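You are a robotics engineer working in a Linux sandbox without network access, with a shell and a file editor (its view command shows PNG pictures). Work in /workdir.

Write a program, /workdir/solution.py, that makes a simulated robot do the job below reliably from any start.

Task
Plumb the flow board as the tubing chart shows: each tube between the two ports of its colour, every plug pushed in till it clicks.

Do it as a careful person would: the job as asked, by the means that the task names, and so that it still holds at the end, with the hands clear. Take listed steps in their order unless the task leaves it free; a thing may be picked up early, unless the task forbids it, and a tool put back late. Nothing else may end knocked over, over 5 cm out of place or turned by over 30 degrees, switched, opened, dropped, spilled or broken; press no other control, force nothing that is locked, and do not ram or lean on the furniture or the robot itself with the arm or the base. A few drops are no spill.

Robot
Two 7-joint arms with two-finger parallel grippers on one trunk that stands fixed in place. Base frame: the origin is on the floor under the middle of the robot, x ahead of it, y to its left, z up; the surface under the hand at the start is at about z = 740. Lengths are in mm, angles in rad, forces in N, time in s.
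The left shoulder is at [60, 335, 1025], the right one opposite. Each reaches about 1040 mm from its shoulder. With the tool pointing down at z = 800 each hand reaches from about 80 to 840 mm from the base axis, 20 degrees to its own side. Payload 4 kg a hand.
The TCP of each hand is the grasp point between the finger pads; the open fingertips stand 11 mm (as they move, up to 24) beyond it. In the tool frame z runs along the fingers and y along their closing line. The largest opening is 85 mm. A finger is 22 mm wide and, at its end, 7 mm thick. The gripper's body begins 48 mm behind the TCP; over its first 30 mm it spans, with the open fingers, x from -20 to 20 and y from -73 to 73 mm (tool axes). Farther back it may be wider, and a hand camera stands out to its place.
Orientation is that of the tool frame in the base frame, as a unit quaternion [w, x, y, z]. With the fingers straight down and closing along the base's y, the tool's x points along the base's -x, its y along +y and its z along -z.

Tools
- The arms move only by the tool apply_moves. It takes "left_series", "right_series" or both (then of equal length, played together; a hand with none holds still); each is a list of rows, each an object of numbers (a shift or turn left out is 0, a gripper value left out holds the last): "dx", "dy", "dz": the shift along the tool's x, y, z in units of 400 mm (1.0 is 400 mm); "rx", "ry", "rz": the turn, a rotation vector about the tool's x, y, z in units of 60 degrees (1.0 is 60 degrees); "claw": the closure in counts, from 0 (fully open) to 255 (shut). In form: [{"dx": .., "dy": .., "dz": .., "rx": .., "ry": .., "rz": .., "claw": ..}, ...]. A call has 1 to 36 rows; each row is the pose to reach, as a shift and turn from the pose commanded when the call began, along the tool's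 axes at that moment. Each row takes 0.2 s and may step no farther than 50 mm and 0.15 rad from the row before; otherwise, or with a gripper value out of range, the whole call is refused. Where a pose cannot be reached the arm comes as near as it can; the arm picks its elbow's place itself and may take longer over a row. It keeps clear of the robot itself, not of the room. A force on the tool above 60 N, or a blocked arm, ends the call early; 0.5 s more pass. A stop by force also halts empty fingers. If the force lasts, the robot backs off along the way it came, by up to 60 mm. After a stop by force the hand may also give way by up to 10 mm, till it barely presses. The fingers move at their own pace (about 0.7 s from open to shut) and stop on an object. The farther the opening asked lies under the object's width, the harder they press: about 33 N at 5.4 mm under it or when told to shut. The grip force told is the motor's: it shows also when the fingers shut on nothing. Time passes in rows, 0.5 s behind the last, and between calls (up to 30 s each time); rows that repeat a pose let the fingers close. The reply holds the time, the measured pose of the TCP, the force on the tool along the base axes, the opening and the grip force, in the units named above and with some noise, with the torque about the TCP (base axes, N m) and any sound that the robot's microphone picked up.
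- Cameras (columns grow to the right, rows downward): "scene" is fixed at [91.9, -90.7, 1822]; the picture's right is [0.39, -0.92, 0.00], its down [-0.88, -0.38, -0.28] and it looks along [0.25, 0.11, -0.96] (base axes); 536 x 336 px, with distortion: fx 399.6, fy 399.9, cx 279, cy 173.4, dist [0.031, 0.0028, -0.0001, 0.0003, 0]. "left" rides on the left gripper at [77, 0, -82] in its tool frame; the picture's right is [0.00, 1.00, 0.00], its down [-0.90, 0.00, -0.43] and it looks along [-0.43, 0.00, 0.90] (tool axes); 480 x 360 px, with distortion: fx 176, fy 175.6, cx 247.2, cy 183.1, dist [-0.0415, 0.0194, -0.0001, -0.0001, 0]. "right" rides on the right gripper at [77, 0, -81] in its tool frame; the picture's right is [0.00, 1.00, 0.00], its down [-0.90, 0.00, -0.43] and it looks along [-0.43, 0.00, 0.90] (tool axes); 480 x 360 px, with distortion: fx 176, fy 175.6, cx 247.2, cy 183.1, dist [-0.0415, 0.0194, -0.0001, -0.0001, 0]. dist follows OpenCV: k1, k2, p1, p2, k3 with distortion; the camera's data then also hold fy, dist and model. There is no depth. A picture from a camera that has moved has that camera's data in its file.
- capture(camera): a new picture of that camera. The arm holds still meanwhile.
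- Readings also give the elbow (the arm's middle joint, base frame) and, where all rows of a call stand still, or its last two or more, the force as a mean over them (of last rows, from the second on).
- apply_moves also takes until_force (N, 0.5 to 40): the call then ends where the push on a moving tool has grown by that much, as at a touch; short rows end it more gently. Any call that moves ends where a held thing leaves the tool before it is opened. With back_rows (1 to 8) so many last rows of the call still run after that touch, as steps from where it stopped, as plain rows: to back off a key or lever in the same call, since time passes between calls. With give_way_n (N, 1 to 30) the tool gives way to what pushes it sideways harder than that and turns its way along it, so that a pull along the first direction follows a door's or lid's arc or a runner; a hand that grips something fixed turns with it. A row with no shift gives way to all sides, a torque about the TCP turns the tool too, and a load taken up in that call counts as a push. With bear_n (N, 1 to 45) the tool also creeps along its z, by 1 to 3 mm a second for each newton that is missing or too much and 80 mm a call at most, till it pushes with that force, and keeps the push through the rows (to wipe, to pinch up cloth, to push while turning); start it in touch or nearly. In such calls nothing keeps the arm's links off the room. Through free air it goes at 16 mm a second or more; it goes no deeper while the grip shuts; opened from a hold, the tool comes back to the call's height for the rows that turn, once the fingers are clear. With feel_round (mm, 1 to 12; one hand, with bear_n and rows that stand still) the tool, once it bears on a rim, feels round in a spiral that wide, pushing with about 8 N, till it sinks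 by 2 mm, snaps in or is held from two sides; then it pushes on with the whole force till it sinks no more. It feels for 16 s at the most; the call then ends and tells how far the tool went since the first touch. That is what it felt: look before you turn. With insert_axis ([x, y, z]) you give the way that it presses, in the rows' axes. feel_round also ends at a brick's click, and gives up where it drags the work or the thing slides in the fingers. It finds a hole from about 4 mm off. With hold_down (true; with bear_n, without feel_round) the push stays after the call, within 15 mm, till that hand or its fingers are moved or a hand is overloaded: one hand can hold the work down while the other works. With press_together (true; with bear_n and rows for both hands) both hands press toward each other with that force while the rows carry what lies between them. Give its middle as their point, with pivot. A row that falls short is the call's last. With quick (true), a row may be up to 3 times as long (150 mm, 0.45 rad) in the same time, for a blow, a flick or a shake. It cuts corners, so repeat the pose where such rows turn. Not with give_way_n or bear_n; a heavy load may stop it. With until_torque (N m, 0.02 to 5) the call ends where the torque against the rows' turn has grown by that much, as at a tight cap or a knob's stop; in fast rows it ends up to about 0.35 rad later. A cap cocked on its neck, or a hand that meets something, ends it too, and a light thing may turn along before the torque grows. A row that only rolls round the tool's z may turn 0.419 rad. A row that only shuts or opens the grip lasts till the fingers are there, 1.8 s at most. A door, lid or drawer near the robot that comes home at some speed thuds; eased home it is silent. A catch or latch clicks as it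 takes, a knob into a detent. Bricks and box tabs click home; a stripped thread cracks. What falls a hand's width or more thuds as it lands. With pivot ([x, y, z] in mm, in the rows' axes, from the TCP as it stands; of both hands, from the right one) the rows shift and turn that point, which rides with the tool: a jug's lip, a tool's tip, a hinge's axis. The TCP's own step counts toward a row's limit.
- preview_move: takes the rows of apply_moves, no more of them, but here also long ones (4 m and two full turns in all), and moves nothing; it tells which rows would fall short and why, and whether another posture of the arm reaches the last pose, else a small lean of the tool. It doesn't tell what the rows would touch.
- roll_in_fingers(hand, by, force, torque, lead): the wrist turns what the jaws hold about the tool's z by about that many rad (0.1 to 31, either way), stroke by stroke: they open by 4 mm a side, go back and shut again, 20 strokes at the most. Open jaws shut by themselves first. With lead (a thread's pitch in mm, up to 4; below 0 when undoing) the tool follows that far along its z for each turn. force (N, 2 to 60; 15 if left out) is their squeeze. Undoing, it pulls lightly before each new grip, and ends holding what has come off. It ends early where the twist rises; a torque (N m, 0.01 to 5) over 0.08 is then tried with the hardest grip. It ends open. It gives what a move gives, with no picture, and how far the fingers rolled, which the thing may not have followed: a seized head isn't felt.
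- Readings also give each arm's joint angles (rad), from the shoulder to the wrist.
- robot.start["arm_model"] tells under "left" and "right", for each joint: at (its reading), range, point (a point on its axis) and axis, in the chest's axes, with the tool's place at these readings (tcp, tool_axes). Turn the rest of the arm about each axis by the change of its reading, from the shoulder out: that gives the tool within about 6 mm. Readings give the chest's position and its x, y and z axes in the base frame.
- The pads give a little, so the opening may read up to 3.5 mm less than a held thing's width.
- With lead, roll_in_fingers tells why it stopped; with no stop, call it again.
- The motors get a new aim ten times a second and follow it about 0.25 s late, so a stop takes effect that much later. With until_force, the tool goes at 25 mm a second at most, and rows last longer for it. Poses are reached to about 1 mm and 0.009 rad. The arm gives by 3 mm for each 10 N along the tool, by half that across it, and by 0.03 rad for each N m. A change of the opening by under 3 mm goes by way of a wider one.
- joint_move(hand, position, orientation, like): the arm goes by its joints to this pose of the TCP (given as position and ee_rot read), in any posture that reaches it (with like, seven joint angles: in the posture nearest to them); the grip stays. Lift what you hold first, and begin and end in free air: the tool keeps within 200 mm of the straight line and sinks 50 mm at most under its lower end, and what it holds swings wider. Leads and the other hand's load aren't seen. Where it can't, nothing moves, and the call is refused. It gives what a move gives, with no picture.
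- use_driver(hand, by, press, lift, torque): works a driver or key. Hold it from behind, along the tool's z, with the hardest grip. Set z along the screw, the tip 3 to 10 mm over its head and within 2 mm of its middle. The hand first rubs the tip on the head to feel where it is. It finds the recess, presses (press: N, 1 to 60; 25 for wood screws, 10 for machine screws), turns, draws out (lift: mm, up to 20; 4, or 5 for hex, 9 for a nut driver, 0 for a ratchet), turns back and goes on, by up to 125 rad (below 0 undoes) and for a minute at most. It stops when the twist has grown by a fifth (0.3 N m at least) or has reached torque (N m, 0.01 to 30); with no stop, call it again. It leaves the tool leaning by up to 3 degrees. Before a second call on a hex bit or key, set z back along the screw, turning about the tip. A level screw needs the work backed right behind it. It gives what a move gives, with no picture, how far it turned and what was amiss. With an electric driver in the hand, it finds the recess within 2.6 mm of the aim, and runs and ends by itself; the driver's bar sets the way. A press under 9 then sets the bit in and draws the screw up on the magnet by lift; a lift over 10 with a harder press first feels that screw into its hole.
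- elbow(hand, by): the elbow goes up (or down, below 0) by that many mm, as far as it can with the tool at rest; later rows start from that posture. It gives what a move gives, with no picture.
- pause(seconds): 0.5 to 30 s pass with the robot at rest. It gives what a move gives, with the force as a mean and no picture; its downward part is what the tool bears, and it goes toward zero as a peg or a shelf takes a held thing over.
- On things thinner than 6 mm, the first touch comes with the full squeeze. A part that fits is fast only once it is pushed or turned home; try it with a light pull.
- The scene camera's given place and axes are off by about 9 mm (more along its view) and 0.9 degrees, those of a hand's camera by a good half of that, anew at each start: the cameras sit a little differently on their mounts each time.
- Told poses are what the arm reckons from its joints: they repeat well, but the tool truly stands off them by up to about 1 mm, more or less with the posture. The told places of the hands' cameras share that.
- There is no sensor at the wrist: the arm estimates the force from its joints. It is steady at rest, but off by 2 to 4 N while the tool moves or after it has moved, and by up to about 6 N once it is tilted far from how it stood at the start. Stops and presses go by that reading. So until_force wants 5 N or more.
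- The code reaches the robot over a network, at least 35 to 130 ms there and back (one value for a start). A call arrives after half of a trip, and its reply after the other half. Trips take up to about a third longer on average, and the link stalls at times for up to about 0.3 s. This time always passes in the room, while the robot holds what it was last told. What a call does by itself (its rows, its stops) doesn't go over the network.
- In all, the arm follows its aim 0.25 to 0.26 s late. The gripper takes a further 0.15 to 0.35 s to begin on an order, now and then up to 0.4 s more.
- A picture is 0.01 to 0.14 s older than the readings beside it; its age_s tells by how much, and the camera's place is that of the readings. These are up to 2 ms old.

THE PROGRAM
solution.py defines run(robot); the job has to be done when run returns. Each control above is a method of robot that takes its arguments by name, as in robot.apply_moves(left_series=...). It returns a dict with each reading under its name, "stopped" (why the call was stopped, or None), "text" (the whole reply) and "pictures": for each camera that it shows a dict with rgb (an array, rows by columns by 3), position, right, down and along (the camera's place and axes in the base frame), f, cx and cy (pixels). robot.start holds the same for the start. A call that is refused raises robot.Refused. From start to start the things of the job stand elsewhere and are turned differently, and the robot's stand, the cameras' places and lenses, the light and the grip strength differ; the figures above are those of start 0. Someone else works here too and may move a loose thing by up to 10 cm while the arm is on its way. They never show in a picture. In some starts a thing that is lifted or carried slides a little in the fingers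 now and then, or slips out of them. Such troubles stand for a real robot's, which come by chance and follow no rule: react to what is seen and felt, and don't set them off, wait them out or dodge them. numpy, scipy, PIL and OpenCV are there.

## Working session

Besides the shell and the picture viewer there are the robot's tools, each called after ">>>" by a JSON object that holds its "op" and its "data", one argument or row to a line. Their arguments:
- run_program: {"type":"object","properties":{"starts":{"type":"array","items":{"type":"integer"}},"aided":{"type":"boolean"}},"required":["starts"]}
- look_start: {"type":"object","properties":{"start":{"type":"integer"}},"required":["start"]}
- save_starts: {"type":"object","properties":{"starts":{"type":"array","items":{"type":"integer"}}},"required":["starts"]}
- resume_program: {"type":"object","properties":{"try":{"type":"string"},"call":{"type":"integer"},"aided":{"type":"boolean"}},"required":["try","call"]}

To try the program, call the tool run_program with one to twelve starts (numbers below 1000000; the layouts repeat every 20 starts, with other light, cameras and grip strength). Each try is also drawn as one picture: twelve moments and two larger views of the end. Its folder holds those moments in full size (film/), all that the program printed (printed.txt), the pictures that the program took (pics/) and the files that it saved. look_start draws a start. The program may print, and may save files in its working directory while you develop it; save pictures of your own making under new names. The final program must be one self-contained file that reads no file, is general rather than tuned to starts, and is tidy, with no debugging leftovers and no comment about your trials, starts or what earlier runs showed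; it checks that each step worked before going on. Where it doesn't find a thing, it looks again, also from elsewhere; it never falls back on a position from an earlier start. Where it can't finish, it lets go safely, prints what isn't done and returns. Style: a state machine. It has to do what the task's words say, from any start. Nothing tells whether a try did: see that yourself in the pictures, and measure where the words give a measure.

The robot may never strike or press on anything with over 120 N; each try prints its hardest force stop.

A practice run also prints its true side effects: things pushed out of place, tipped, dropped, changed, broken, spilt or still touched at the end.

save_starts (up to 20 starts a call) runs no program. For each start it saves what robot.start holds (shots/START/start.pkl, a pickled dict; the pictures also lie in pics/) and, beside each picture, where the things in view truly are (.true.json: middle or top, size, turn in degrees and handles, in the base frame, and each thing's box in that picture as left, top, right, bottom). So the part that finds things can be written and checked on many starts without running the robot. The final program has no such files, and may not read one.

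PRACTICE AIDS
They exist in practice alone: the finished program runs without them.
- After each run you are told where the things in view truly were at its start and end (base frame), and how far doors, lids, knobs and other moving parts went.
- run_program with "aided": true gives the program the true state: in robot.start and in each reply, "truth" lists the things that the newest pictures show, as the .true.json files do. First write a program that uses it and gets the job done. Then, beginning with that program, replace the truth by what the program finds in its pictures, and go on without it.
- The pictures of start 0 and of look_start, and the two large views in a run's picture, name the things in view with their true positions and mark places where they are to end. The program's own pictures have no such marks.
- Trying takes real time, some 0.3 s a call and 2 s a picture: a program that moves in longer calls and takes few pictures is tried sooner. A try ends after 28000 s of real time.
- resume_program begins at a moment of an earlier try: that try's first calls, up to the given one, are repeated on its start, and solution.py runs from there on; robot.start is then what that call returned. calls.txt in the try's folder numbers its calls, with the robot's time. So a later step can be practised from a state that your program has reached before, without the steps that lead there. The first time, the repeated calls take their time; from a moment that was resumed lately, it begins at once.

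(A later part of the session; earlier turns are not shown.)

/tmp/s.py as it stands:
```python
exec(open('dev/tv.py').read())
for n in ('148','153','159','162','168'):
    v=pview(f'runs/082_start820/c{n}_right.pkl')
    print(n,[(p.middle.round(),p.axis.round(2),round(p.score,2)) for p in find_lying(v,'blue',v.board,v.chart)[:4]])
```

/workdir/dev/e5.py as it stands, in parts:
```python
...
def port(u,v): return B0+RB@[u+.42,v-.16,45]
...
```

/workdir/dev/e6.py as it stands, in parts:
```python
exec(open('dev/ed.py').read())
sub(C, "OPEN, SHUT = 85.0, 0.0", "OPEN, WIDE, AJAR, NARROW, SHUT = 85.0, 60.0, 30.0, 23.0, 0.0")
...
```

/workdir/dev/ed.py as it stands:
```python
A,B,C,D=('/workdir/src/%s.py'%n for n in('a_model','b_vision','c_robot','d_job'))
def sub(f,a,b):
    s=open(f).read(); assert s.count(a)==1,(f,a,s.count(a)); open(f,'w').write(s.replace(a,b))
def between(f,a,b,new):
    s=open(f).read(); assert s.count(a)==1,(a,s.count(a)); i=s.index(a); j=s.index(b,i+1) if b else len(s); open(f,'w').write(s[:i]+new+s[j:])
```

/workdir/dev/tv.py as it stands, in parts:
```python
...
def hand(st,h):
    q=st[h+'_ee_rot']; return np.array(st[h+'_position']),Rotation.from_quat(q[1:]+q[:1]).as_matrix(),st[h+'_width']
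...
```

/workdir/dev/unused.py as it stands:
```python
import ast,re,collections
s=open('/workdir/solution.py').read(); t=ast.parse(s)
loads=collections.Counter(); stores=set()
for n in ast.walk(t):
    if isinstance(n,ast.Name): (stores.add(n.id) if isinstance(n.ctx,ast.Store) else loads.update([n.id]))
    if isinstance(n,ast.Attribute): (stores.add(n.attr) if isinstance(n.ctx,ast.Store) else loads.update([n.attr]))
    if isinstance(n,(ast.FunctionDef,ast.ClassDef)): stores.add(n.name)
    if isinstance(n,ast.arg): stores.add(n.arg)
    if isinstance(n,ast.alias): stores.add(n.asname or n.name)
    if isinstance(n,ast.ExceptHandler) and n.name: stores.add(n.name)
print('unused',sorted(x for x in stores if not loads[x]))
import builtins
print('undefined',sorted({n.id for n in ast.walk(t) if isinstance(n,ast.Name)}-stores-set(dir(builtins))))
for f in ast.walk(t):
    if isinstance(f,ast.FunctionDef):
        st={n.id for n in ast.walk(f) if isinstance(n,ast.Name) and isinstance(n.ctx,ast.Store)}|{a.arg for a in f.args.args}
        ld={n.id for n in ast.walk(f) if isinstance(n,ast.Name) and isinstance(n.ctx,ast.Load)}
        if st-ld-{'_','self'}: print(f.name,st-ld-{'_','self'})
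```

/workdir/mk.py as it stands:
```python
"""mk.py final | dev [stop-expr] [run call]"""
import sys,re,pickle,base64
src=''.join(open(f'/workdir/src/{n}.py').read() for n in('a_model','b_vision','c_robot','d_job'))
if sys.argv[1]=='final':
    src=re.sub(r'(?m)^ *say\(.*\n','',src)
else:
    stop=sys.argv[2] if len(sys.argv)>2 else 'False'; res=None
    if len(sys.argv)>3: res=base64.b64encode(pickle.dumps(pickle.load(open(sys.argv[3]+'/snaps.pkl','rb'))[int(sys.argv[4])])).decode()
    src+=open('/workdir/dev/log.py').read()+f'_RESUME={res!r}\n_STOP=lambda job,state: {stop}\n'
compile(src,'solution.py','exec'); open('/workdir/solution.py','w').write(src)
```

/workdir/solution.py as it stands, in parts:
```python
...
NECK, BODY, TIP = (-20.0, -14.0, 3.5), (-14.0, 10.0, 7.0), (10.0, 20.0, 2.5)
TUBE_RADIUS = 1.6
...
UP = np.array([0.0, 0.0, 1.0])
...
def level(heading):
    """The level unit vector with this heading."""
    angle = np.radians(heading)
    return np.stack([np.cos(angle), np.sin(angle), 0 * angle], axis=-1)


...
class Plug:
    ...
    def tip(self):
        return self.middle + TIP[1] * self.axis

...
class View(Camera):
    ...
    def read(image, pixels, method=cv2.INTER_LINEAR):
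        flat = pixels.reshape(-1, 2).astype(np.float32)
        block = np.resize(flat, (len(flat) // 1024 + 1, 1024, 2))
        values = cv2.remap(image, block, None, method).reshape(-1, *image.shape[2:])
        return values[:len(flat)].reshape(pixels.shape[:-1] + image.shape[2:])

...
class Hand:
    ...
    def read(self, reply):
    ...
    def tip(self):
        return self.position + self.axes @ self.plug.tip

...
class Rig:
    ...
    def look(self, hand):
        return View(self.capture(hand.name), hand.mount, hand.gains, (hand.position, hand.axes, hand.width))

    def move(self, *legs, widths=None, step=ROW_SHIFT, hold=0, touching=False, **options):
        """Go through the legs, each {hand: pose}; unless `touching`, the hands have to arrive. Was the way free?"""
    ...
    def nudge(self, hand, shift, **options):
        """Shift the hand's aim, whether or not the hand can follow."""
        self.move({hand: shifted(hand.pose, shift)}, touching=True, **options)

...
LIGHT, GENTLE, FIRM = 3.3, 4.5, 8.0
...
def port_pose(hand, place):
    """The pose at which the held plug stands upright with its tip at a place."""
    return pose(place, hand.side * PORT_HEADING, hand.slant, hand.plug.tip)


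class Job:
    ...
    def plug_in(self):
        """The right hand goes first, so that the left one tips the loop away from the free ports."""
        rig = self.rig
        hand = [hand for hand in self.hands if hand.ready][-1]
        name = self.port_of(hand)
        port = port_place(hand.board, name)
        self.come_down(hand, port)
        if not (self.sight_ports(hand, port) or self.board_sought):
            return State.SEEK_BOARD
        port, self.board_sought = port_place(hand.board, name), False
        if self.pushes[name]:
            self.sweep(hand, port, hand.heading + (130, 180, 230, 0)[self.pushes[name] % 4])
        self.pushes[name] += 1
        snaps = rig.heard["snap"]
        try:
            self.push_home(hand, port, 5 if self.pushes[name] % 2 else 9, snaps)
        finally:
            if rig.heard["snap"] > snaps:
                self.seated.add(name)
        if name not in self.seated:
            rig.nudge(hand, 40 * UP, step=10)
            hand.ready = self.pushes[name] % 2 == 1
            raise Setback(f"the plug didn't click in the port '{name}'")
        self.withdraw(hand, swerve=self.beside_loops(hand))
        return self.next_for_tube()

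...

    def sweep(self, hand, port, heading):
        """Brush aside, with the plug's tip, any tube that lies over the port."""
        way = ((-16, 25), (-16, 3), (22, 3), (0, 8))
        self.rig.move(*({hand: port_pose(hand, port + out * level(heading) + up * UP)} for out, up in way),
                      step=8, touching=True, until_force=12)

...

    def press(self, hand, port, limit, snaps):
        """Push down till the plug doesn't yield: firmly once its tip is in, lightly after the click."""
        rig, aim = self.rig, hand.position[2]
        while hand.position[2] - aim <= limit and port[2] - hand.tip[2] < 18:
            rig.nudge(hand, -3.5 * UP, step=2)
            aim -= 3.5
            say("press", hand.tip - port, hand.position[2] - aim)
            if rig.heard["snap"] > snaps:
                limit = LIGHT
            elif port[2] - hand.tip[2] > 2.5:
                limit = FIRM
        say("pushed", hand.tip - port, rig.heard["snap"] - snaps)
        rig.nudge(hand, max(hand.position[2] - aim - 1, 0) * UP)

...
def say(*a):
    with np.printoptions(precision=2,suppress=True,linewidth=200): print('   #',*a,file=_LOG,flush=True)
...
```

View /workdir/v/a.png

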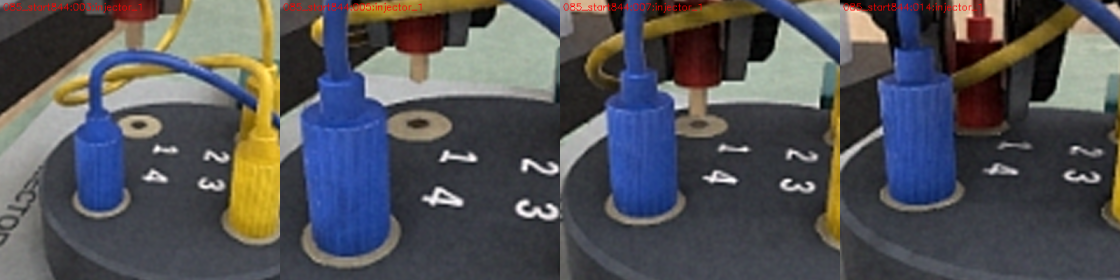

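```bash
cd /workdir && cat > /tmp/e.py <<'E'
exec(open('dev/ed.py').read())
sub(D,'''        if self.pushes[name]:
            self.sweep(hand, port, hand.heading + (130, 180, 230, 0)[self.pushes[name] % 4])
        self.pushes[name] += 1
        snaps = rig.heard["snap"]
        try:
            self.push_home(hand, port, 5 if self.pushes[name] % 2 else 9, snaps)
''','''        if self.pushes[name]:
            self.sweep(hand, port, (0, 180, 230, 130)[self.pushes[name] % 4])
        self.pushes[name] += 1
        snaps = rig.heard["snap"]
        try:
            self.push_home(hand, port, self.pushes[name] % 2 == 1, snaps)
''')
between(D,'    def sweep(self, hand, port, heading):','    def press(self, hand, port, limit, snaps):','''    def sweep(self, hand, port, angle):
        """Brush aside, with the plug's tip and at an angle to the hand's heading, any tube that lies over the port."""
        along, way = level(hand.heading + angle), ((-28, 42), (-16, 3), (22, 3), (0, 8))
        self.rig.move(*({hand: port_pose(hand, port + out * along + up * UP)} for out, up in way),
                      step=8, touching=True, until_force=12)

    def set_in(self, hand, port, snaps):
        """Set the plug's tip on the port and push."""
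        for _ in range(2):
            self.rig.move({hand: port_pose(hand, port + 3 * UP)}, step=5, hold=1, touching=True, until_force=12)
        say("above", hand.tip - port)
        self.press(hand, port, GENTLE, snaps)

    def push_home(self, hand, port, afresh, snaps):
        """Push the plug in; if there is no new click, clear what lies under it and feel round for the hole."""
        rig = self.rig
        self.set_in(hand, port, snaps)
        if rig.heard["snap"] == snaps and afresh and port[2] - hand.tip[2] > TIP[1] - TIP[0] - 2 * TUBE_RADIUS:
            say(rig.look(hand).focal)
            rig.nudge(hand, 50 * UP, step=10)
            self.sweep(hand, port, 180)
            self.set_in(hand, port, snaps)
        if rig.heard["snap"] == snaps:
            say(rig.look(hand).focal)
            rig.move({hand: port_pose(hand, port + (max(hand.tip[2] - port[2], 0) + 3) * UP)}, touching=True)
            rig.nudge(hand, 0 * UP, hold=3, bear_n=12, feel_round=5 if afresh else 9,
                      insert_axis=hand.plug.axis.tolist())
            say("felt", hand.tip - port)
            self.press(hand, port, FIRM, snaps)

''')
E
python /tmp/e.py && python mk.py final && cp solution.py final_v17.py && cp -r src src_v17 && awk 'length>120' solution.py; python dev/unused.py | head -30; python mk.py dev "False"
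```

```text
unused ['_', 'catch', 'check', 'choose_tube', 'find_board', 'finish', 'pick_up', 'plug_in', 'press_again', 'put_down', 'recover', 'run', 'seek_board', 'swap', 'unplug']
undefined []
```

>>> {"op": "run_program", "data": {
  "starts": [820,852,853,854,855,856,857,858,859,860,861,862]
}}

```text
start 820: the program ran to its end; ended at 916 s after 514 calls; force stops 0; side effects: none; picture: runs/086_start820/film.png
truly, at the start (base frame, mm): red tube middle [447.0, -254.0, 743.0]; red tube plug middle [359.0, -200.0, 747.0], turned 69.0 degrees; red tube plug middle [364.0, -244.0, 747.0], turned 137.0 degrees; yellow tube middle [515.0, -214.0, 743.0]; yellow tube plug middle [484.0, -60.0, 747.0], turned 8.0 degrees; yellow tube plug middle [546.0, -369.0, 747.0], turned -172.0 degrees; blue tube middle [442.0, -314.0, 743.0]; blue tube plug middle [345.0, -321.0, 747.0], turned 111.0 degrees; blue tube plug middle [369.0, -378.0, 747.0], turned 109.0 degrees; green tube middle [369.0, 415.0, 743.0]; green tube plug middle [282.0, 458.0, 747.0], turned 82.0 degrees; green tube plug middle [274.0, 392.0, 747.0], turned 82.0 degrees; black tube middle [392.0, 268.0, 743.0]; black tube plug middle [318.0, 332.0, 747.0], turned 67.0 degrees; black tube plug middle [294.0, 271.0, 747.0], turned 67.0 degrees; tubing chart middle [682.0, 28.0, 873.0], turned -102.0 degrees
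truly, at the end (base frame, mm): red tube middle [424.0, -289.0, 743.0]; red tube plug middle [371.0, -212.0, 747.0], turned -120.0 degrees; red tube plug middle [345.0, -241.0, 747.0], turned -144.0 degrees; yellow tube middle [326.0, 118.0, 872.0]; yellow tube plug middle [344.0, 118.0, 795.0], turned 72.0 degrees; yellow tube plug middle [344.0, 72.0, 795.0], turned -71.0 degrees; blue tube middle [370.0, 89.0, 810.0]; blue tube plug middle [297.0, 72.0, 795.0], turned 99.0 degrees; blue tube plug middle [390.0, 21.0, 796.0], turned -70.0 degrees; green tube middle [321.0, -114.0, 856.0]; green tube plug middle [390.0, -105.0, 795.0], turned -45.0 degrees; green tube plug middle [315.0, -44.0, 796.0], turned 70.0 degrees; black tube middle [263.0, -77.0, 864.0]; black tube plug middle [262.0, 1.0, 795.0], turned 70.0 degrees; black tube plug middle [315.0, -89.0, 795.0], turned -98.0 degrees; flow board middle [330.0, 41.0, 762.0], turned -90.0 degrees
plug_in (blue): the plug slipped from the left hand
pick_up (red): the right hand didn't arrive: out of reach
recover (red): the right hand didn't arrive: out of reach
pick_up (red): the right hand didn't arrive: out of reach
recover (red): the right hand didn't arrive: out of reach
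pick_up (red): the right hand didn't arrive: out of reach
recover (red): the right hand didn't arrive: out of reach
pick_up (red): the right hand didn't arrive: out of reach
recover (red): the right hand didn't arrive: out of reach
pick_up (red): the right hand didn't arrive: out of reach
recover (red): the right hand didn't arrive: out of reach
pick_up (red): the right hand didn't arrive: out of reach
recover (red): the right hand didn't arrive: out of reach
Not plumbed: red.

start 852: the program ran to its end; ended at 665 s after 366 calls; force stops 0; side effects: none; picture: runs/086_start852/film.png
truly, at the start (base frame, mm): red tube middle [535.0, -188.0, 743.0]; red tube plug middle [437.0, -179.0, 747.0], turned 103.0 degrees; red tube plug middle [454.0, -243.0, 747.0], turned 103.0 degrees; yellow tube middle [579.0, -250.0, 743.0]; yellow tube plug middle [627.0, -100.0, 747.0], turned -21.0 degrees; yellow tube plug middle [532.0, -401.0, 747.0], turned 156.0 degrees; blue tube middle [637.0, -306.0, 745.0]; blue tube plug middle [550.0, -267.0, 747.0], turned 84.0 degrees; blue tube plug middle [541.0, -321.0, 748.0], turned 169.0 degrees; green tube middle [640.0, 383.0, 743.0]; green tube plug middle [572.0, 453.0, 747.0], turned 62.0 degrees; green tube plug middle [543.0, 394.0, 747.0], turned 62.0 degrees; black tube middle [520.0, 263.0, 743.0]; black tube plug middle [448.0, 330.0, 747.0], turned 64.0 degrees; black tube plug middle [422.0, 269.0, 747.0], turned 65.0 degrees; flow board middle [479.0, 36.0, 762.0], turned -87.0 degrees
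truly, at the end (base frame, mm): red tube middle [470.0, 166.0, 879.0]; red tube plug middle [503.0, 178.0, 795.0], turned 94.0 degrees; red tube plug middle [442.0, 112.0, 796.0], turned -64.0 degrees; yellow tube middle [460.0, 97.0, 826.0]; yellow tube plug middle [488.0, 114.0, 795.0], turned 72.0 degrees; yellow tube plug middle [491.0, 67.0, 796.0], turned -68.0 degrees; blue tube middle [464.0, 26.0, 800.0]; blue tube plug middle [540.0, 19.0, 795.0], turned -154.0 degrees; blue tube plug middle [445.0, 65.0, 796.0], turned 58.0 degrees; green tube middle [475.0, -119.0, 851.0]; green tube plug middle [546.0, -106.0, 795.0], turned -50.0 degrees; green tube plug middle [469.0, -49.0, 795.0], turned 70.0 degrees; black tube middle [415.0, -87.0, 859.0]; black tube plug middle [413.0, -7.0, 795.0], turned 68.0 degrees; black tube plug middle [471.0, -95.0, 795.0], turned -98.0 degrees; flow board middle [479.0, 36.0, 762.0], turned -87.0 degrees
All tubes are plumbed as the chart shows.

start 853: the program ran to its end; ended at 788 s after 421 calls; force stops 0; side effects: none; picture: runs/086_start853/film.png
truly, at the start (base frame, mm): red tube middle [456.0, -226.0, 743.0]; red tube plug middle [360.0, -213.0, 747.0], turned 100.0 degrees; red tube plug middle [373.0, -277.0, 747.0], turned 100.0 degrees; yellow tube middle [531.0, -251.0, 743.0]; yellow tube plug middle [516.0, -94.0, 747.0], turned 2.0 degrees; yellow tube plug middle [545.0, -408.0, 747.0], turned -178.0 degrees; blue tube middle [387.0, -399.0, 743.0]; blue tube plug middle [294.0, -369.0, 747.0], turned 90.0 degrees; blue tube plug middle [296.0, -435.0, 747.0], turned 90.0 degrees; green tube middle [388.0, 348.0, 742.0]; green tube plug middle [302.0, 390.0, 747.0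], turned 80.0 degrees; green tube plug middle [292.0, 324.0, 747.0], turned 80.0 degrees; black tube middle [517.0, 313.0, 743.0]; black tube plug middle [420.0, 302.0, 747.0], turned 114.0 degrees; black tube plug middle [449.0, 243.0, 747.0], turned 114.0 degrees; flow board middle [381.0, -6.0, 762.0], turned -93.0 degrees
truly, at the end (base frame, mm): red tube middle [419.0, 67.0, 830.0]; red tube plug middle [418.0, 133.0, 796.0], turned 93.0 degrees; red tube plug middle [352.0, 72.0, 795.0], turned -91.0 degrees; yellow tube middle [365.0, 35.0, 810.0]; yellow tube plug middle [398.0, 71.0, 796.0], turned 78.0 degrees; yellow tube plug middle [396.0, 24.0, 796.0], turned -68.0 degrees; blue tube middle [420.0, 31.0, 806.0]; blue tube plug middle [349.0, 26.0, 796.0], turned 99.0 degrees; blue tube plug middle [440.0, -29.0, 795.0], turned -114.0 degrees; green tube middle [389.0, -153.0, 874.0]; green tube plug middle [362.0, -90.0, 795.0], turned 71.0 degrees; green tube plug middle [434.0, -154.0, 796.0], turned -92.0 degrees; black tube middle [289.0, -118.0, 839.0]; black tube plug middle [360.0, -135.0, 795.0], turned -54.0 degrees; black tube plug middle [311.0, -43.0, 795.0], turned 69.0 degrees; flow board middle [381.0, -6.0, 762.0], turned -93.0 degrees
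plug_in (blue): the plug slipped from the right hand
plug_in (red): the plug didn't click in the port 'injector 1'
plug_in (red): the plug didn't click in the port 'injector 1'
All tubes are plumbed as the chart shows.

start 854: the program ran to its end; ended at 639 s after 348 calls; force stops 0; side effects: none; picture: runs/086_start854/film.png
truly, at the start (base frame, mm): red tube middle [329.0, -315.0, 742.0]; red tube plug middle [243.0, -271.0, 747.0], turned 83.0 degrees; red tube plug middle [235.0, -336.0, 747.0], turned 83.0 degrees; yellow tube middle [497.0, -268.0, 743.0]; yellow tube plug middle [491.0, -110.0, 747.0], turned -3.0 degrees; yellow tube plug middle [504.0, -426.0, 747.0], turned -89.0 degrees; blue tube middle [491.0, -329.0, 744.0]; blue tube plug middle [397.0, -304.0, 747.0], turned -92.0 degrees; blue tube plug middle [402.0, -370.0, 747.0], turned -72.0 degrees; green tube middle [426.0, 362.0, 743.0]; green tube plug middle [328.0, 365.0, 747.0], turned 106.0 degrees; green tube plug middle [348.0, 302.0, 747.0], turned 106.0 degrees; black tube middle [400.0, 224.0, 743.0]; black tube plug middle [306.0, 249.0, 747.0], turned 93.0 degrees; black tube plug middle [311.0, 183.0, 747.0], turned 93.0 degrees; tubing chart middle [646.0, -66.0, 873.0], turned -92.0 degrees
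truly, at the end (base frame, mm): red tube middle [373.0, 59.0, 880.0]; red tube plug middle [394.0, 77.0, 795.0], turned 83.0 degrees; red tube plug middle [329.0, 15.0, 796.0], turned -70.0 degrees; yellow tube middle [393.0, -46.0, 846.0]; yellow tube plug middle [375.0, 14.0, 796.0], turned -64.0 degrees; yellow tube plug middle [374.0, -32.0, 795.0], turned 65.0 degrees; blue tube middle [398.0, -20.0, 807.0]; blue tube plug middle [328.0, -31.0, 795.0], turned 87.0 degrees; blue tube plug middle [420.0, -84.0, 795.0], turned -70.0 degrees; green tube middle [371.0, -211.0, 871.0]; green tube plug middle [343.0, -147.0, 795.0], turned 70.0 degrees; green tube plug middle [417.0, -209.0, 795.0], turned -95.0 degrees; black tube middle [307.0, -169.0, 876.0]; black tube plug middle [291.0, -101.0, 795.0], turned 70.0 degrees; black tube plug middle [342.0, -192.0, 795.0], turned -94.0 degrees; flow board middle [360.0, -62.0, 762.0], turned -91.0 degrees
All tubes are plumbed as the chart shows.

start 855: the program ran to its end; ended at 592 s after 336 calls; force stops 0; side effects: none; picture: runs/086_start855/film.png
truly, at the start (base frame, mm): red tube middle [397.0, -241.0, 743.0]; red tube plug middle [317.0, -185.0, 747.0], turned 73.0 degrees; red tube plug middle [300.0, -248.0, 747.0], turned 73.0 degrees; yellow tube middle [477.0, -224.0, 743.0]; yellow tube plug middle [469.0, -67.0, 747.0], turned 0.0 degrees; yellow tube plug middle [486.0, -382.0, 747.0], turned 180.0 degrees; blue tube middle [339.0, -398.0, 743.0]; blue tube plug middle [271.0, -328.0, 747.0], turned 62.0 degrees; blue tube plug middle [242.0, -387.0, 747.0], turned 62.0 degrees; green tube middle [421.0, 352.0, 743.0]; green tube plug middle [361.0, 429.0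, 747.0], turned 56.0 degrees; green tube plug middle [326.0, 373.0, 747.0], turned 56.0 degrees; black tube middle [342.0, 295.0, 743.0]; black tube plug middle [253.0, 335.0, 747.0], turned 83.0 degrees; black tube plug middle [247.0, 270.0, 747.0], turned 83.0 degrees; tubing chart middle [674.0, 48.0, 873.0], turned -104.0 degrees
truly, at the end (base frame, mm): red tube middle [328.0, 176.0, 881.0]; red tube plug middle [359.0, 190.0, 795.0], turned 90.0 degrees; red tube plug middle [292.0, 131.0, 795.0], turned -70.0 degrees; yellow tube middle [317.0, 92.0, 826.0]; yellow tube plug middle [338.0, 128.0, 795.0], turned 70.0 degrees; yellow tube plug middle [336.0, 82.0, 796.0], turned -71.0 degrees; blue tube middle [300.0, 15.0, 823.0]; blue tube plug middle [380.0, 28.0, 795.0], turned -68.0 degrees; blue tube plug middle [290.0, 84.0, 795.0], turned 47.0 degrees; green tube middle [329.0, -95.0, 873.0]; green tube plug middle [301.0, -32.0, 795.0], turned 71.0 degrees; green tube plug middle [373.0, -97.0, 795.0], turned -89.0 degrees; black tube middle [264.0, -53.0, 877.0]; black tube plug middle [251.0, 16.0, 795.0], turned 70.0 degrees; black tube plug middle [299.0, -78.0, 795.0], turned -100.0 degrees; flow board middle [321.0, 52.0, 762.0], turned -93.0 degrees
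All tubes are plumbed as the chart shows.

start 856: the program ran to its end; ended at 798 s after 446 calls; force stops 0; side effects: none; picture: runs/086_start856/film.png
truly, at the start (base frame, mm): red tube middle [517.0, -344.0, 743.0]; red tube plug middle [420.0, -350.0, 747.0], turned 111.0 degrees; red tube plug middle [446.0, -410.0, 747.0], turned 111.0 degrees; yellow tube middle [620.0, -378.0, 743.0]; yellow tube plug middle [592.0, -223.0, 747.0], turned 7.0 degrees; yellow tube plug middle [648.0, -534.0, 747.0], turned -173.0 degrees; blue tube middle [480.0, -488.0, 743.0]; blue tube plug middle [383.0, -483.0, 747.0], turned 105.0 degrees; blue tube plug middle [402.0, -546.0, 747.0], turned 105.0 degrees; green tube middle [508.0, 294.0, 743.0]; green tube plug middle [411.0, 284.0, 747.0], turned 113.0 degrees; green tube plug middle [439.0, 224.0, 747.0], turned 113.0 degrees; black tube middle [444.0, 95.0, 743.0]; black tube plug middle [387.0, 174.0, 747.0], turned 52.0 degrees; black tube plug middle [350.0, 120.0, 747.0], turned 57.0 degrees; flow board middle [455.0, -110.0, 763.0], turned -93.0 degrees
truly, at the end (base frame, mm): red tube middle [492.0, -15.0, 806.0]; red tube plug middle [491.0, 28.0, 795.0], turned 81.0 degrees; red tube plug middle [426.0, -32.0, 795.0], turned -13.0 degrees; yellow tube middle [450.0, -56.0, 827.0]; yellow tube plug middle [472.0, -34.0, 796.0], turned 77.0 degrees; yellow tube plug middle [469.0, -80.0, 795.0], turned -71.0 degrees; blue tube middle [495.0, -66.0, 811.0]; blue tube plug middle [423.0, -78.0, 796.0], turned 96.0 degrees; blue tube plug middle [514.0, -133.0, 795.0], turned -70.0 degrees; green tube middle [435.0, -268.0, 826.0]; green tube plug middle [508.0,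 -258.0, 795.0], turned -49.0 degrees; green tube plug middle [436.0, -195.0, 796.0], turned 69.0 degrees; black tube middle [448.0, -174.0, 816.0]; black tube plug middle [385.0, -147.0, 795.0], turned 72.0 degrees; black tube plug middle [434.0, -240.0, 795.0], turned -115.0 degrees; flow board middle [455.0, -110.0, 762.0], turned -93.0 degrees
plug_in (black): the plug didn't click in the port 'waste'
plug_in (black): the plug didn't click in the port 'waste'
All tubes are plumbed as the chart shows.

start 857: the program ran to its end; ended at 596 s after 334 calls; force stops 0; side effects: none; picture: runs/086_start857/film.png
truly, at the start (base frame, mm): red tube middle [496.0, -171.0, 744.0]; red tube plug middle [398.0, -163.0, 747.0], turned 105.0 degrees; red tube plug middle [415.0, -227.0, 747.0], turned 105.0 degrees; yellow tube middle [517.0, -213.0, 743.0]; yellow tube plug middle [521.0, -55.0, 747.0], turned 81.0 degrees; yellow tube plug middle [513.0, -371.0, 747.0], turned 176.0 degrees; blue tube middle [398.0, -337.0, 743.0]; blue tube plug middle [301.0, -329.0, 747.0], turned 103.0 degrees; blue tube plug middle [318.0, -392.0, 747.0], turned 103.0 degrees; green tube middle [472.0, 435.0, 743.0]; green tube plug middle [375.0, 450.0, 747.0], turned 99.0 degrees; green tube plug middle [388.0, 385.0, 747.0], turned 99.0 degrees; black tube middle [529.0, 323.0, 743.0]; black tube plug middle [433.0, 343.0, 747.0], turned 96.0 degrees; black tube plug middle [442.0, 278.0, 747.0], turned 96.0 degrees; flow board middle [391.0, 50.0, 762.0], turned -88.0 degrees
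truly, at the end (base frame, mm): red tube middle [385.0, 176.0, 881.0]; red tube plug middle [415.0, 191.0, 795.0], turned 92.0 degrees; red tube plug middle [354.0, 125.0, 796.0], turned -71.0 degrees; yellow tube middle [384.0, 100.0, 820.0]; yellow tube plug middle [401.0, 127.0, 795.0], turned 116.0 degrees; yellow tube plug middle [403.0, 81.0, 796.0], turned -117.0 degrees; blue tube middle [428.0, 98.0, 809.0]; blue tube plug middle [356.0, 79.0, 795.0], turned 97.0 degrees; blue tube plug middle [452.0, 32.0, 795.0], turned -73.0 degrees; green tube middle [389.0, -104.0, 857.0]; green tube plug middle [457.0, -93.0, 795.0], turned -49.0 degrees; green tube plug middle [379.0, -36.0, 795.0], turned 70.0 degrees; black tube middle [332.0, -71.0, 865.0]; black tube plug middle [324.0, 7.0, 795.0], turned 71.0 degrees; black tube plug middle [381.0, -81.0, 795.0], turned -83.0 degrees; tubing chart middle [709.0, -76.0, 873.0], turned -79.0 degrees
All tubes are plumbed as the chart shows.

start 858: the program ran to its end; ended at 620 s after 343 calls; force stops 0; side effects: none; picture: runs/086_start858/film.png
truly, at the start (base frame, mm): red tube middle [495.0, -244.0, 745.0]; red tube plug middle [399.0, -225.0, 747.0], turned 98.0 degrees; red tube plug middle [409.0, -290.0, 747.0], turned 100.0 degrees; yellow tube middle [523.0, -237.0, 743.0]; yellow tube plug middle [538.0, -80.0, 747.0], turned -8.0 degrees; yellow tube plug middle [507.0, -394.0, 747.0], turned -6.0 degrees; blue tube middle [454.0, -367.0, 742.0]; blue tube plug middle [362.0, -339.0, 747.0], turned 94.0 degrees; blue tube plug middle [369.0, -405.0, 747.0], turned 95.0 degrees; green tube middle [417.0, 403.0, 743.0]; green tube plug middle [323.0, 430.0,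 747.0], turned 91.0 degrees; green tube plug middle [327.0, 364.0, 747.0], turned 91.0 degrees; black tube middle [484.0, 310.0, 743.0]; black tube plug middle [391.0, 280.0, 747.0], turned 125.0 degrees; black tube plug middle [431.0, 228.0, 747.0], turned 126.0 degrees; flow board middle [390.0, 3.0, 762.0], turned -92.0 degrees
truly, at the end (base frame, mm): red tube middle [427.0, 92.0, 812.0]; red tube plug middle [424.0, 143.0, 795.0], turned 91.0 degrees; red tube plug middle [360.0, 81.0, 795.0], turned -27.0 degrees; yellow tube middle [384.0, 57.0, 830.0]; yellow tube plug middle [405.0, 80.0, 795.0], turned 72.0 degrees; yellow tube plug middle [404.0, 34.0, 795.0], turned -71.0 degrees; blue tube middle [432.0, 42.0, 807.0]; blue tube plug middle [358.0, 35.0, 795.0], turned 65.0 degrees; blue tube plug middle [450.0, -18.0, 795.0], turned -70.0 degrees; green tube middle [403.0, -142.0, 874.0]; green tube plug middle [373.0, -81.0, 795.0], turned 71.0 degrees; green tube plug middle [446.0, -143.0, 795.0], turned -93.0 degrees; black tube middle [353.0, -94.0, 879.0]; black tube plug middle [321.0, -35.0, 795.0], turned 72.0 degrees; black tube plug middle [372.0, -126.0, 795.0], turned -73.0 degrees; flow board middle [390.0, 3.0, 762.0], turned -92.0 degrees
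All tubes are plumbed as the chart shows.

start 859: the program ran to its end; ended at 634 s after 362 calls; force stops 0; side effects: none; picture: runs/086_start859/film.png
truly, at the start (base frame, mm): red tube middle [458.0, -204.0, 743.0]; red tube plug middle [365.0, -174.0, 747.0], turned 90.0 degrees; red tube plug middle [367.0, -240.0, 747.0], turned 90.0 degrees; yellow tube middle [604.0, -213.0, 743.0]; yellow tube plug middle [585.0, -56.0, 747.0], turned 4.0 degrees; yellow tube plug middle [623.0, -370.0, 747.0], turned -177.0 degrees; blue tube middle [543.0, -341.0, 743.0]; blue tube plug middle [456.0, -296.0, 747.0], turned 80.0 degrees; blue tube plug middle [448.0, -361.0, 747.0], turned 80.0 degrees; green tube middle [562.0, 393.0, 743.0]; green tube plug middle [496.0, 465.0, 747.0], turned 60.0 degrees; green tube plug middle [465.0, 407.0, 747.0], turned 60.0 degrees; black tube middle [450.0, 306.0, 743.0]; black tube plug middle [360.0, 344.0, 747.0], turned 85.0 degrees; black tube plug middle [357.0, 278.0, 747.0], turned 85.0 degrees; flow board middle [458.0, 51.0, 762.0], turned -89.0 degrees
truly, at the end (base frame, mm): red tube middle [463.0, 168.0, 881.0]; red tube plug middle [486.0, 191.0, 795.0], turned 86.0 degrees; red tube plug middle [424.0, 127.0, 795.0], turned -69.0 degrees; yellow tube middle [461.0, 59.0, 830.0]; yellow tube plug middle [470.0, 128.0, 795.0], turned 76.0 degrees; yellow tube plug middle [470.0, 82.0, 795.0], turned -74.0 degrees; blue tube middle [495.0, 97.0, 810.0]; blue tube plug middle [424.0, 81.0, 795.0], turned 92.0 degrees; blue tube plug middle [518.0, 31.0, 795.0], turned -72.0 degrees; green tube middle [449.0, -106.0, 851.0]; green tube plug middle [519.0, -94.0, 796.0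], turned -51.0 degrees; green tube plug middle [444.0, -35.0, 796.0], turned 70.0 degrees; black tube middle [388.0, -71.0, 859.0]; black tube plug middle [390.0, 10.0, 795.0], turned 70.0 degrees; black tube plug middle [444.0, -80.0, 795.0], turned -94.0 degrees; tubing chart middle [748.0, -77.0, 873.0], turned -101.0 degrees
All tubes are plumbed as the chart shows.

start 860: the program ran to its end; ended at 656 s after 353 calls; force stops 0; side effects: none; picture: runs/086_start860/film.png
truly, at the start (base frame, mm): red tube middle [447.0, -254.0, 743.0]; red tube plug middle [359.0, -200.0, 747.0], turned 69.0 degrees; red tube plug middle [364.0, -244.0, 747.0], turned 137.0 degrees; yellow tube middle [515.0, -214.0, 743.0]; yellow tube plug middle [484.0, -60.0, 747.0], turned 8.0 degrees; yellow tube plug middle [546.0, -369.0, 747.0], turned -172.0 degrees; blue tube middle [442.0, -314.0, 743.0]; blue tube plug middle [345.0, -321.0, 747.0], turned 111.0 degrees; blue tube plug middle [369.0, -378.0, 747.0], turned 109.0 degrees; green tube middle [369.0, 415.0, 743.0]; green tube plug middle [282.0, 458.0, 747.0], turned 82.0 degrees; green tube plug middle [274.0, 392.0, 747.0], turned 82.0 degrees; black tube middle [392.0, 268.0, 743.0]; black tube plug middle [318.0, 332.0, 747.0], turned 67.0 degrees; black tube plug middle [294.0, 271.0, 747.0], turned 67.0 degrees; tubing chart middle [682.0, 28.0, 873.0], turned -102.0 degrees
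truly, at the end (base frame, mm): red tube middle [288.0, 187.0, 825.0]; red tube plug middle [297.0, 118.0, 795.0], turned -70.0 degrees; red tube plug middle [361.0, 181.0, 795.0], turned 51.0 degrees; yellow tube middle [316.0, 82.0, 818.0]; yellow tube plug middle [344.0, 117.0, 796.0], turned 86.0 degrees; yellow tube plug middle [344.0, 71.0, 795.0], turned -70.0 degrees; blue tube middle [369.0, 89.0, 810.0]; blue tube plug middle [297.0, 72.0, 795.0], turned 96.0 degrees; blue tube plug middle [390.0, 21.0, 795.0], turned -70.0 degrees; green tube middle [342.0, -109.0, 870.0]; green tube plug middle [315.0, -44.0, 795.0], turned 72.0 degrees; green tube plug middle [390.0, -105.0, 795.0], turned -99.0 degrees; black tube middle [278.0, -68.0, 875.0]; black tube plug middle [262.0, 1.0, 795.0], turned 71.0 degrees; black tube plug middle [315.0, -89.0, 795.0], turned -100.0 degrees; flow board middle [330.0, 41.0, 762.0], turned -90.0 degrees
plug_in (black): the plug slipped from the right hand
All tubes are plumbed as the chart shows.

start 861: the program ran to its end; ended at 756 s after 432 calls; force stops 0; side effects: none; picture: runs/086_start861/film.png
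truly, at the start (base frame, mm): red tube middle [532.0, -277.0, 744.0]; red tube plug middle [441.0, -242.0, 747.0], turned -94.0 degrees; red tube plug middle [439.0, -306.0, 747.0], turned -75.0 degrees; yellow tube middle [577.0, -278.0, 744.0]; yellow tube plug middle [537.0, -125.0, 747.0], turned 15.0 degrees; yellow tube plug middle [610.0, -432.0, 747.0], turned -167.0 degrees; blue tube middle [392.0, -321.0, 742.0]; blue tube plug middle [292.0, -294.0, 747.0], turned 118.0 degrees; blue tube plug middle [328.0, -350.0, 747.0], turned 122.0 degrees; green tube middle [416.0, 403.0, 743.0]; green tube plug middle [323.0, 433.0, 747.0], turned 90.0 degrees; green tube plug middle [326.0, 367.0, 747.0], turned 90.0 degrees; black tube middle [505.0, 244.0, 743.0]; black tube plug middle [414.0, 280.0, 747.0], turned 86.0 degrees; black tube plug middle [412.0, 214.0, 747.0], turned 86.0 degrees; flow board middle [392.0, -3.0, 762.0], turned -89.0 degrees
truly, at the end (base frame, mm): red tube middle [388.0, 124.0, 880.0]; red tube plug middle [419.0, 137.0, 795.0], turned 95.0 degrees; red tube plug middle [357.0, 73.0, 796.0], turned -71.0 degrees; yellow tube middle [373.0, 49.0, 823.0]; yellow tube plug middle [403.0, 74.0, 795.0], turned 77.0 degrees; yellow tube plug middle [405.0, 27.0, 796.0], turned -70.0 degrees; blue tube middle [424.0, 27.0, 807.0]; blue tube plug middle [358.0, 27.0, 795.0], turned 11.0 degrees; blue tube plug middle [452.0, -22.0, 795.0], turned -69.0 degrees; green tube middle [409.0, -149.0, 874.0]; green tube plug middle [378.0, -88.0, 796.0], turned 72.0 degrees; green tube plug middle [454.0, -147.0, 797.0], turned -92.0 degrees; black tube middle [324.0, -105.0, 800.0]; black tube plug middle [379.0, -134.0, 795.0],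 turned -65.0 degrees; black tube plug middle [325.0, -44.0, 796.0], turned -141.0 degrees; flow board middle [392.0, -3.0, 762.0], turned -89.0 degrees
plug_in (black): the plug didn't click in the port 'waste'
plug_in (black): the plug didn't click in the port 'waste'
All tubes are plumbed as the chart shows.

start 862: the program ran to its end; ended at 637 s after 356 calls; force stops 0; side effects: none; picture: runs/086_start862/film.png
truly, at the start (base frame, mm): red tube middle [559.0, -309.0, 744.0]; red tube plug middle [463.0, -290.0, 747.0], turned 98.0 degrees; red tube plug middle [473.0, -355.0, 747.0], turned 103.0 degrees; yellow tube middle [576.0, -371.0, 743.0]; yellow tube plug middle [573.0, -213.0, 747.0], turned 89.0 degrees; yellow tube plug middle [579.0, -529.0, 747.0], turned 178.0 degrees; blue tube middle [479.0, -414.0, 743.0]; blue tube plug middle [392.0, -371.0, 747.0], turned 81.0 degrees; blue tube plug middle [384.0, -436.0, 747.0], turned 81.0 degrees; green tube middle [555.0, 361.0, 743.0]; green tube plug middle [458.0, 367.0, 747.0], turned 104.0 degrees; green tube plug middle [476.0, 304.0, 747.0], turned 104.0 degrees; black tube middle [524.0, 244.0, 743.0]; black tube plug middle [427.0, 255.0, 747.0], turned 101.0 degrees; black tube plug middle [442.0, 191.0, 747.0], turned 101.0 degrees; flow board middle [439.0, -67.0, 762.0], turned -94.0 degrees
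truly, at the end (base frame, mm): red tube middle [416.0, 73.0, 802.0]; red tube plug middle [478.0, 71.0, 795.0], turned -112.0 degrees; red tube plug middle [411.0, 12.0, 795.0], turned 2.0 degrees; yellow tube middle [436.0, -15.0, 827.0]; yellow tube plug middle [457.0, 9.0, 796.0], turned 75.0 degrees; yellow tube plug middle [454.0, -37.0, 795.0], turned -69.0 degrees; blue tube middle [478.0, -29.0, 806.0]; blue tube plug middle [408.0, -34.0, 796.0], turned 93.0 degrees; blue tube plug middle [498.0, -90.0, 795.0], turned -93.0 degrees; green tube middle [446.0, -214.0, 873.0]; green tube plug middle [418.0, -151.0, 796.0], turned 70.0 degrees; green tube plug middle [490.0, -215.0, 795.0], turned -91.0 degrees; black tube middle [385.0, -170.0, 877.0]; black tube plug middle [369.0, -102.0, 795.0], turned 70.0 degrees; black tube plug middle [416.0, -195.0, 795.0], turned -92.0 degrees; tubing chart middle [726.0, -170.0, 873.0], turned -93.0 degrees
plug_in (blue): the plug slipped from the right hand
All tubes are plumbed as the chart shows.
```

```bash
cd /workdir && n=$(grep -n "== PICK_UP red" runs/086_start820/log.txt | head -1 | cut -d: -f1); sed -n "$((n-4)),$((n+62))p" runs/086_start820/log.txt | cut -c1-330
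```

```text
290 t533.2 r636 moves | L [347.9, 129.2, 813.6] h69 r-0 l39 F[0, 0, 1] w29.6 g0 q[0.1, 0.7, 0.1, 2.2, -1.0, 0.9, -0.4]  
291 t534.3 r637 moves | L [356.8, 153.0, 844.9] h70 r-0 l38 F[1, -2, 1] w29.6 g0 q[0.1, 0.6, 0.2, 2.1, -0.9, 1.0, -0.4]  
292 t540.8 r640 moves | L [370.6, 228.0, 971.4] h69 r-0 l39 F[-1, -2, 0] w29.6 g0 q[0.0, 0.4, 0.3, 1.9, -0.6, 1.4, -0.6] {'until_force': 6} 
== CHOOSE_TUBE yellow after call 292
== PICK_UP red after call 292
293 t544.0 r641 moves | L [434.0, 327.7, 1069.8] h0 r0 l0 F[-1, 1, 1] w29.6 g0 q[0.1, 0.2, 0.1, 1.6, -0.0, 1.4, 0.0] | R [415.3, -223.3, 1070.9] h0 r-0 l-0 F[-1, 0, 0] w29.6 g0 q[0.4, 0.1, 0.1, 1.6, -0.0, 1.4, -0.3]  
294 t545.7 r642 moves | L [433.1, 327.8, 1069.6] h-0 r-0 l-0 F[0, 0, 1] w85.2 g0 q[0.1, 0.2, 0.1, 1.6, -0.0, 1.4, 0.0] | R [416.4, -222.3, 1069.4] h0 r0 l0 F[1, -1, -1] w85.2 g0 q[0.4, 0.2, 0.1, 1.6, -0.0, 1.4, -0.3]  
295 t545.7 r642 capture c295_left
296 t545.7 r643 capture c296_right
   # follow [328.77  40.77 740.  ] -90.36927303041959 0.6631252530416275 0.9975608524602838 1.5547878013800593
   # choices [(array([ 372., -213.,  747.]), np.float64(0.3))] [(array([ 372., -213.,  747.]), (1, -48), 0, np.float64(0.26))]
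297 t549.8 r646 moves | R [371.1, -213.1, 917.0] h-70 r-0 l0 F[2, -1, -2] w60.0 g0 q[0.5, 0.2, 0.2, 2.1, -0.1, 0.9, -1.5]  
298 t549.8 r647 capture c298_right
   # choices [] []
299 t553.4 r649 moves | R [416.8, -222.8, 1070.0] h0 r-0 l0 F[0, 0, -1] w60.0 g0 q[0.4, 0.2, 0.1, 1.6, -0.0, 1.4, -0.3]  
300 t556.2 r650 moves | L [358.9, 113.0, 1069.8] h60 r0 l0 F[2, -1, 0] w85.2 g0 q[0.6, 0.1, -0.1, 1.6, 0.0, 1.4, -1.7] | R [316.0, -62.5, 1070.6] h-60 r0 l-0 F[0, -1, -2] w84.8 g0 q[0.8, 0.1, -0.0, 1.6, 0.0, 1.4, -1.9]  
301 t556.2 r651 capture c301_left
302 t556.2 r651 capture c302_right
   # choices [(array([ 377., -218.,  747.]), np.float64(0.24))] [(array([ 377., -218.,  747.]), (1, -48), 0, np.float64(-0.24))]
   # choices [(array([ 354., -253.,  747.]), np.float64(0.2))] [(array([ 354., -253.,  747.]), (1, -48), 0, np.float64(0.46))]
   # choices [(array([259.,   8., 792.]), np.float64(0.18))] [(array([259.,   8., 792.]), (1, -48), 0, np.float64(-0.74))]
303 t559.9 r654 moves | R [353.3, -253.1, 915.4] h-70 r0 l0 F[1, 0, -2] w60.0 g0 q[0.4, 0.2, 0.2, 2.2, -0.1, 0.8, -1.4]  
304 t559.9 r655 capture c304_right
   # choices [(array([ 371., -214.,  747.]), np.float64(0.33))] [(array([ 371., -214.,  747.]), (1, -48), 0, np.float64(-0.12))]
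305 t559.9 r656 preview_move | R [353.3, -253.1, 915.4] h-70 r0 l0 F[1, 0, -2] w60.0 g0 q[0.4, 0.2, 0.2, 2.2, -0.1, 0.8, -1.4]  ['every row is in reach']
   # loops [0, 0, 0, 14, 22, 25, 23, 19, 12]
306 t566.1 r658 moves | R [375.2, -222.4, 882.4] h-214 r0 l-14 F[0, -1, -2] w60.0 g0 q[1.1, 0.9, 1.5, 2.0, -0.9, 1.5, -2.9]  
307 t568.0 r659 moves | R [385.5, -224.2, 820.0] h-214 r-0 l-48 F[-1, -2, -4] w60.0 g0 q[0.5, 1.2, 1.0, 1.6, -0.9, 1.9, -2.9]  
308 t568.0 r660 capture c308_right
   # fit Plug(middle=array([ 370.39, -213.29,  745.88]), axis=array([-0.84,  0.54, -0.01]), score=np.float64(0.3748848712782614)) (1, -48) 0
   # propped Plug(middle=array([ 369.9 , -213.  ,  743.61]), axis=array([-0.73,  0.49, -0.48]), score=np.float64(0.3594399038769796))
309 t570.4 r662 moves | R [384.2, -223.8, 976.9] h-214 r-0 l-48 F[-1, -1, -4] w60.0 g0 q[0.5, 0.9, 1.1, 1.5, -0.7, 2.1, -3.1]  ['right hand out of reach, approached as far as the arm can: row 5 (row 5: joint 6, 7 at its end (1 is at the shoulder); short by 23.0 mm and 0.0 rad)']
!! pick_up (red): the right hand didn't arrive: out of reach
== RECOVER red after call 309
310 t571.2 r662 moves | L [359.4, 113.0, 1069.8] h60 r0 l0 F[0, 0, 0] w85.2 g0 q[0.6, 0.1, -0.1, 1.6, 0.0, 1.4, -1.7]  
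311 t573.8 r663 moves | L [434.4, 328.6, 1070.3] h0 r-0 l0 F[0, -2, 0] w85.2 g0 q[0.1, 0.2, 0.1, 1.6, -0.0, 1.4, 0.0]  
312 t574.6 r664 moves | R [384.3, -224.0, 976.3] h-214 r-0 l-48 F[-1, -1, -3] w60.0 g0 q[0.5, 0.9, 1.1, 1.5, -0.7, 2.1, -3.1]  
313 t575.4 r665 moves | R [385.3, -226.3, 978.0] h-214 r-1 l-48 F[0, -1, -4] w60.0 g0 q[0.5, 0.9, 1.1, 1.5, -0.7, 2.1, -3.1]  ['right hand out of reach, approached as far as the arm can: row 1 (row 1: joint 6, 7 at its end (1 is at the shoulder); short by 11.0 mm and 0.0 rad)']
314 t576.2 r665 moves | R [386.3, -227.0, 979.2] h-214 r-1 l-48 F[-2, -1, -4] w60.0 g0 q[0.5, 0.8, 1.1, 1.5, -0.7, 2.1, -3.1] {'until_force': 6} ['right hand out of reach, approached as far as the arm can: row 1 (row 1: joint 6, 7 at its end (1 is at the shoulder); short by 22.0 mm and 0.0 rad)']
315 t577.0 r665 moves | R [385.5, -228.4, 981.9] h-214 r-1 l-48 F[-1, 0, -4] w60.0 g0 q[0.5, 0.8, 1.1, 1.5, -0.7, 2.1, -3.1]  ['right hand out of reach, approached as far as the arm can: row 1 (row 1: joint 6, 7 at its end (1 is at the shoulder); short by 18.0 mm and 0.0 rad)']
!! recover (red): the right hand didn't arrive: out of reach
== RECOVER red after call 315
316 t577.9 r666 moves | L [433.5, 327.7, 1070.4] h0 r-0 l-0 F[-1, -2, 0] w85.2 g0 q[0.1, 0.2, 0.1, 1.6, -0.0, 1.4, 0.0]  
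317 t579.2 r667 joint_move | L [433.6, 327.7, 1070.4] h0 r-0 l-0 F[-1, -2, 0] w85.2 g0 q[-0.0, 0.2, -0.0, 1.6, 0.0, 1.4, -0.0]  
318 t580.3 r667 moves | L [432.8, 328.5, 1070.2] h0 r-0 l-0 F[-1, -2, 0] w85.2 g0 q[-0.1, 0.2, -0.1, 1.6, 0.0, 1.4, -0.0]  
319 t581.1 r668 moves | R [385.5, -228.4, 981.8] h-214 r-1 l-48 F[-1, 0, -3] w60.0 g0 q[0.5, 0.8, 1.1, 1.5, -0.7, 2.1, -3.1]  
320 t581.9 r668 moves | R [386.7, -229.8, 983.9] h-214 r-1 l-47 F[0, -1, -3] w60.0 g0 q[0.5, 0.8, 1.1, 1.5, -0.7, 2.1, -3.1]  ['right hand out of reach, approached as far as the arm can: row 1 (row 1: joint 6, 7 at its end (1 is at the shoulder); short by 11.0 mm and 0.0 rad)']
321 t582.7 r669 moves | R [387.2, -231.8, 984.6] h-214 r-1 l-47 F[0, -2, -3] w60.0 g0 q[0.5, 0.8, 1.0, 1.5, -0.7, 2.1, -3.1] {'until_force': 6} ['right hand out of reach, approached as far as the arm can: row 1 (row 1: joint 6, 7 at its end (1 is at the shoulder); short by 22.0 mm and 0.0 rad)']
322 t591.4 r674 joint_move | R [416.0, -223.1, 1069.9] h-360 r0 l0 F[0, 0, -2] w60.0 g0 q[0.3, 0.2, -0.0, 1.6, 0.0, 1.4, -0.3]  
323 t592.4 r675 moves | R [416.1, -222.9, 1069.9] h0 r0 l0 F[-1, -1, -2] w60.0 g0 q[0.3, 0.2, -0.0, 1.6, 0.0, 1.4, -0.3]  
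== CHOOSE_TUBE red after call 323
== PICK_UP red after call 323
324 t593.6 r676 moves | L [433.6, 328.3, 1069.9] h-0 r0 l-0 F[0, 0, -1] w85.2 g0 q[-0.1, 0.2, -0.1, 1.6, 0.0, 1.4, -0.0] | R [415.7, -223.0, 1070.0] h-0 r0 l-0 F[0, 0, -3] w60.0 g0 q[0.3, 0.1, -0.0, 1.6, 0.0, 1.4, -0.3]  
325 t594.8 r677 moves | L [432.8, 327.8, 1071.0] h0 r-0 l-0 F[1, 1, -1] w85.2 g0 q[-0.1, 0.2, -0.1, 1.6, 0.0, 1.4, -0.0] | R [416.6, -222.2, 1070.0] h0 r0 l0 F[-1, -1, -2] w85.2 g0 q[0.3, 0.2, -0.0, 1.6, 0.0, 1.4, -0.3]  
326 t594.8 r677 capture c326_left
327 t594.8 r678 capture c327_right
   # follow [328.69  40.69 740.  ] -90.5717816761942 0.6647776653374958 0.997585510995919 2.0063663283787267
   # choices [(array([ 372., -213.,  747.]), np.float64(0.27))] [(array([ 372., -213.,  747.]), (1, -48), 0, np.float64(-0.45))]
   # choices [(array([226., -31., 747.]), np.float64(0.2))] []
328 t599.2 r682 moves | R [371.5, -213.0, 916.9] h-70 r0 l-0 F[1, 0, -2] w60.0 g0 q[0.4, 0.2, 0.1, 2.1, -0.0, 0.8, -1.6]  
329 t599.2 r683 capture c329_right
   # choices [(array([ 370., -214.,  747.]), np.float64(0.31))] [(array([ 370., -214.,  747.]), (1, -48), 0, np.float64(-0.15))]
330 t599.2 r685 preview_move | R [371.5, -213.0, 916.9] h-70 r0 l-0 F[1, 0, -2] w60.0 g0 q[0.4, 0.2, 0.1, 2.1, -0.0, 0.8, -1.6]  ['every row is in reach']
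   # loops [0, 0, 0, 6, 19, 25, 24, 19, 12]
331 t605.5 r688 moves | R [375.4, -230.7, 889.5] h-213 r0 l-14 F[1, -3, -1] w60.0 g0 q[1.0, 0.9, 1.5, 2.0, -0.9, 1.5, -2.9]  
332 t607.3 r689 moves | R [384.7, -223.0, 819.7] h-214 r-0 l-48 F[-2, 0, -3] w60.0 g0 q[0.5, 1.2, 1.0, 1.6, -0.9, 1.9, -2.9]  
333 t607.3 r690 capture c333_right
```

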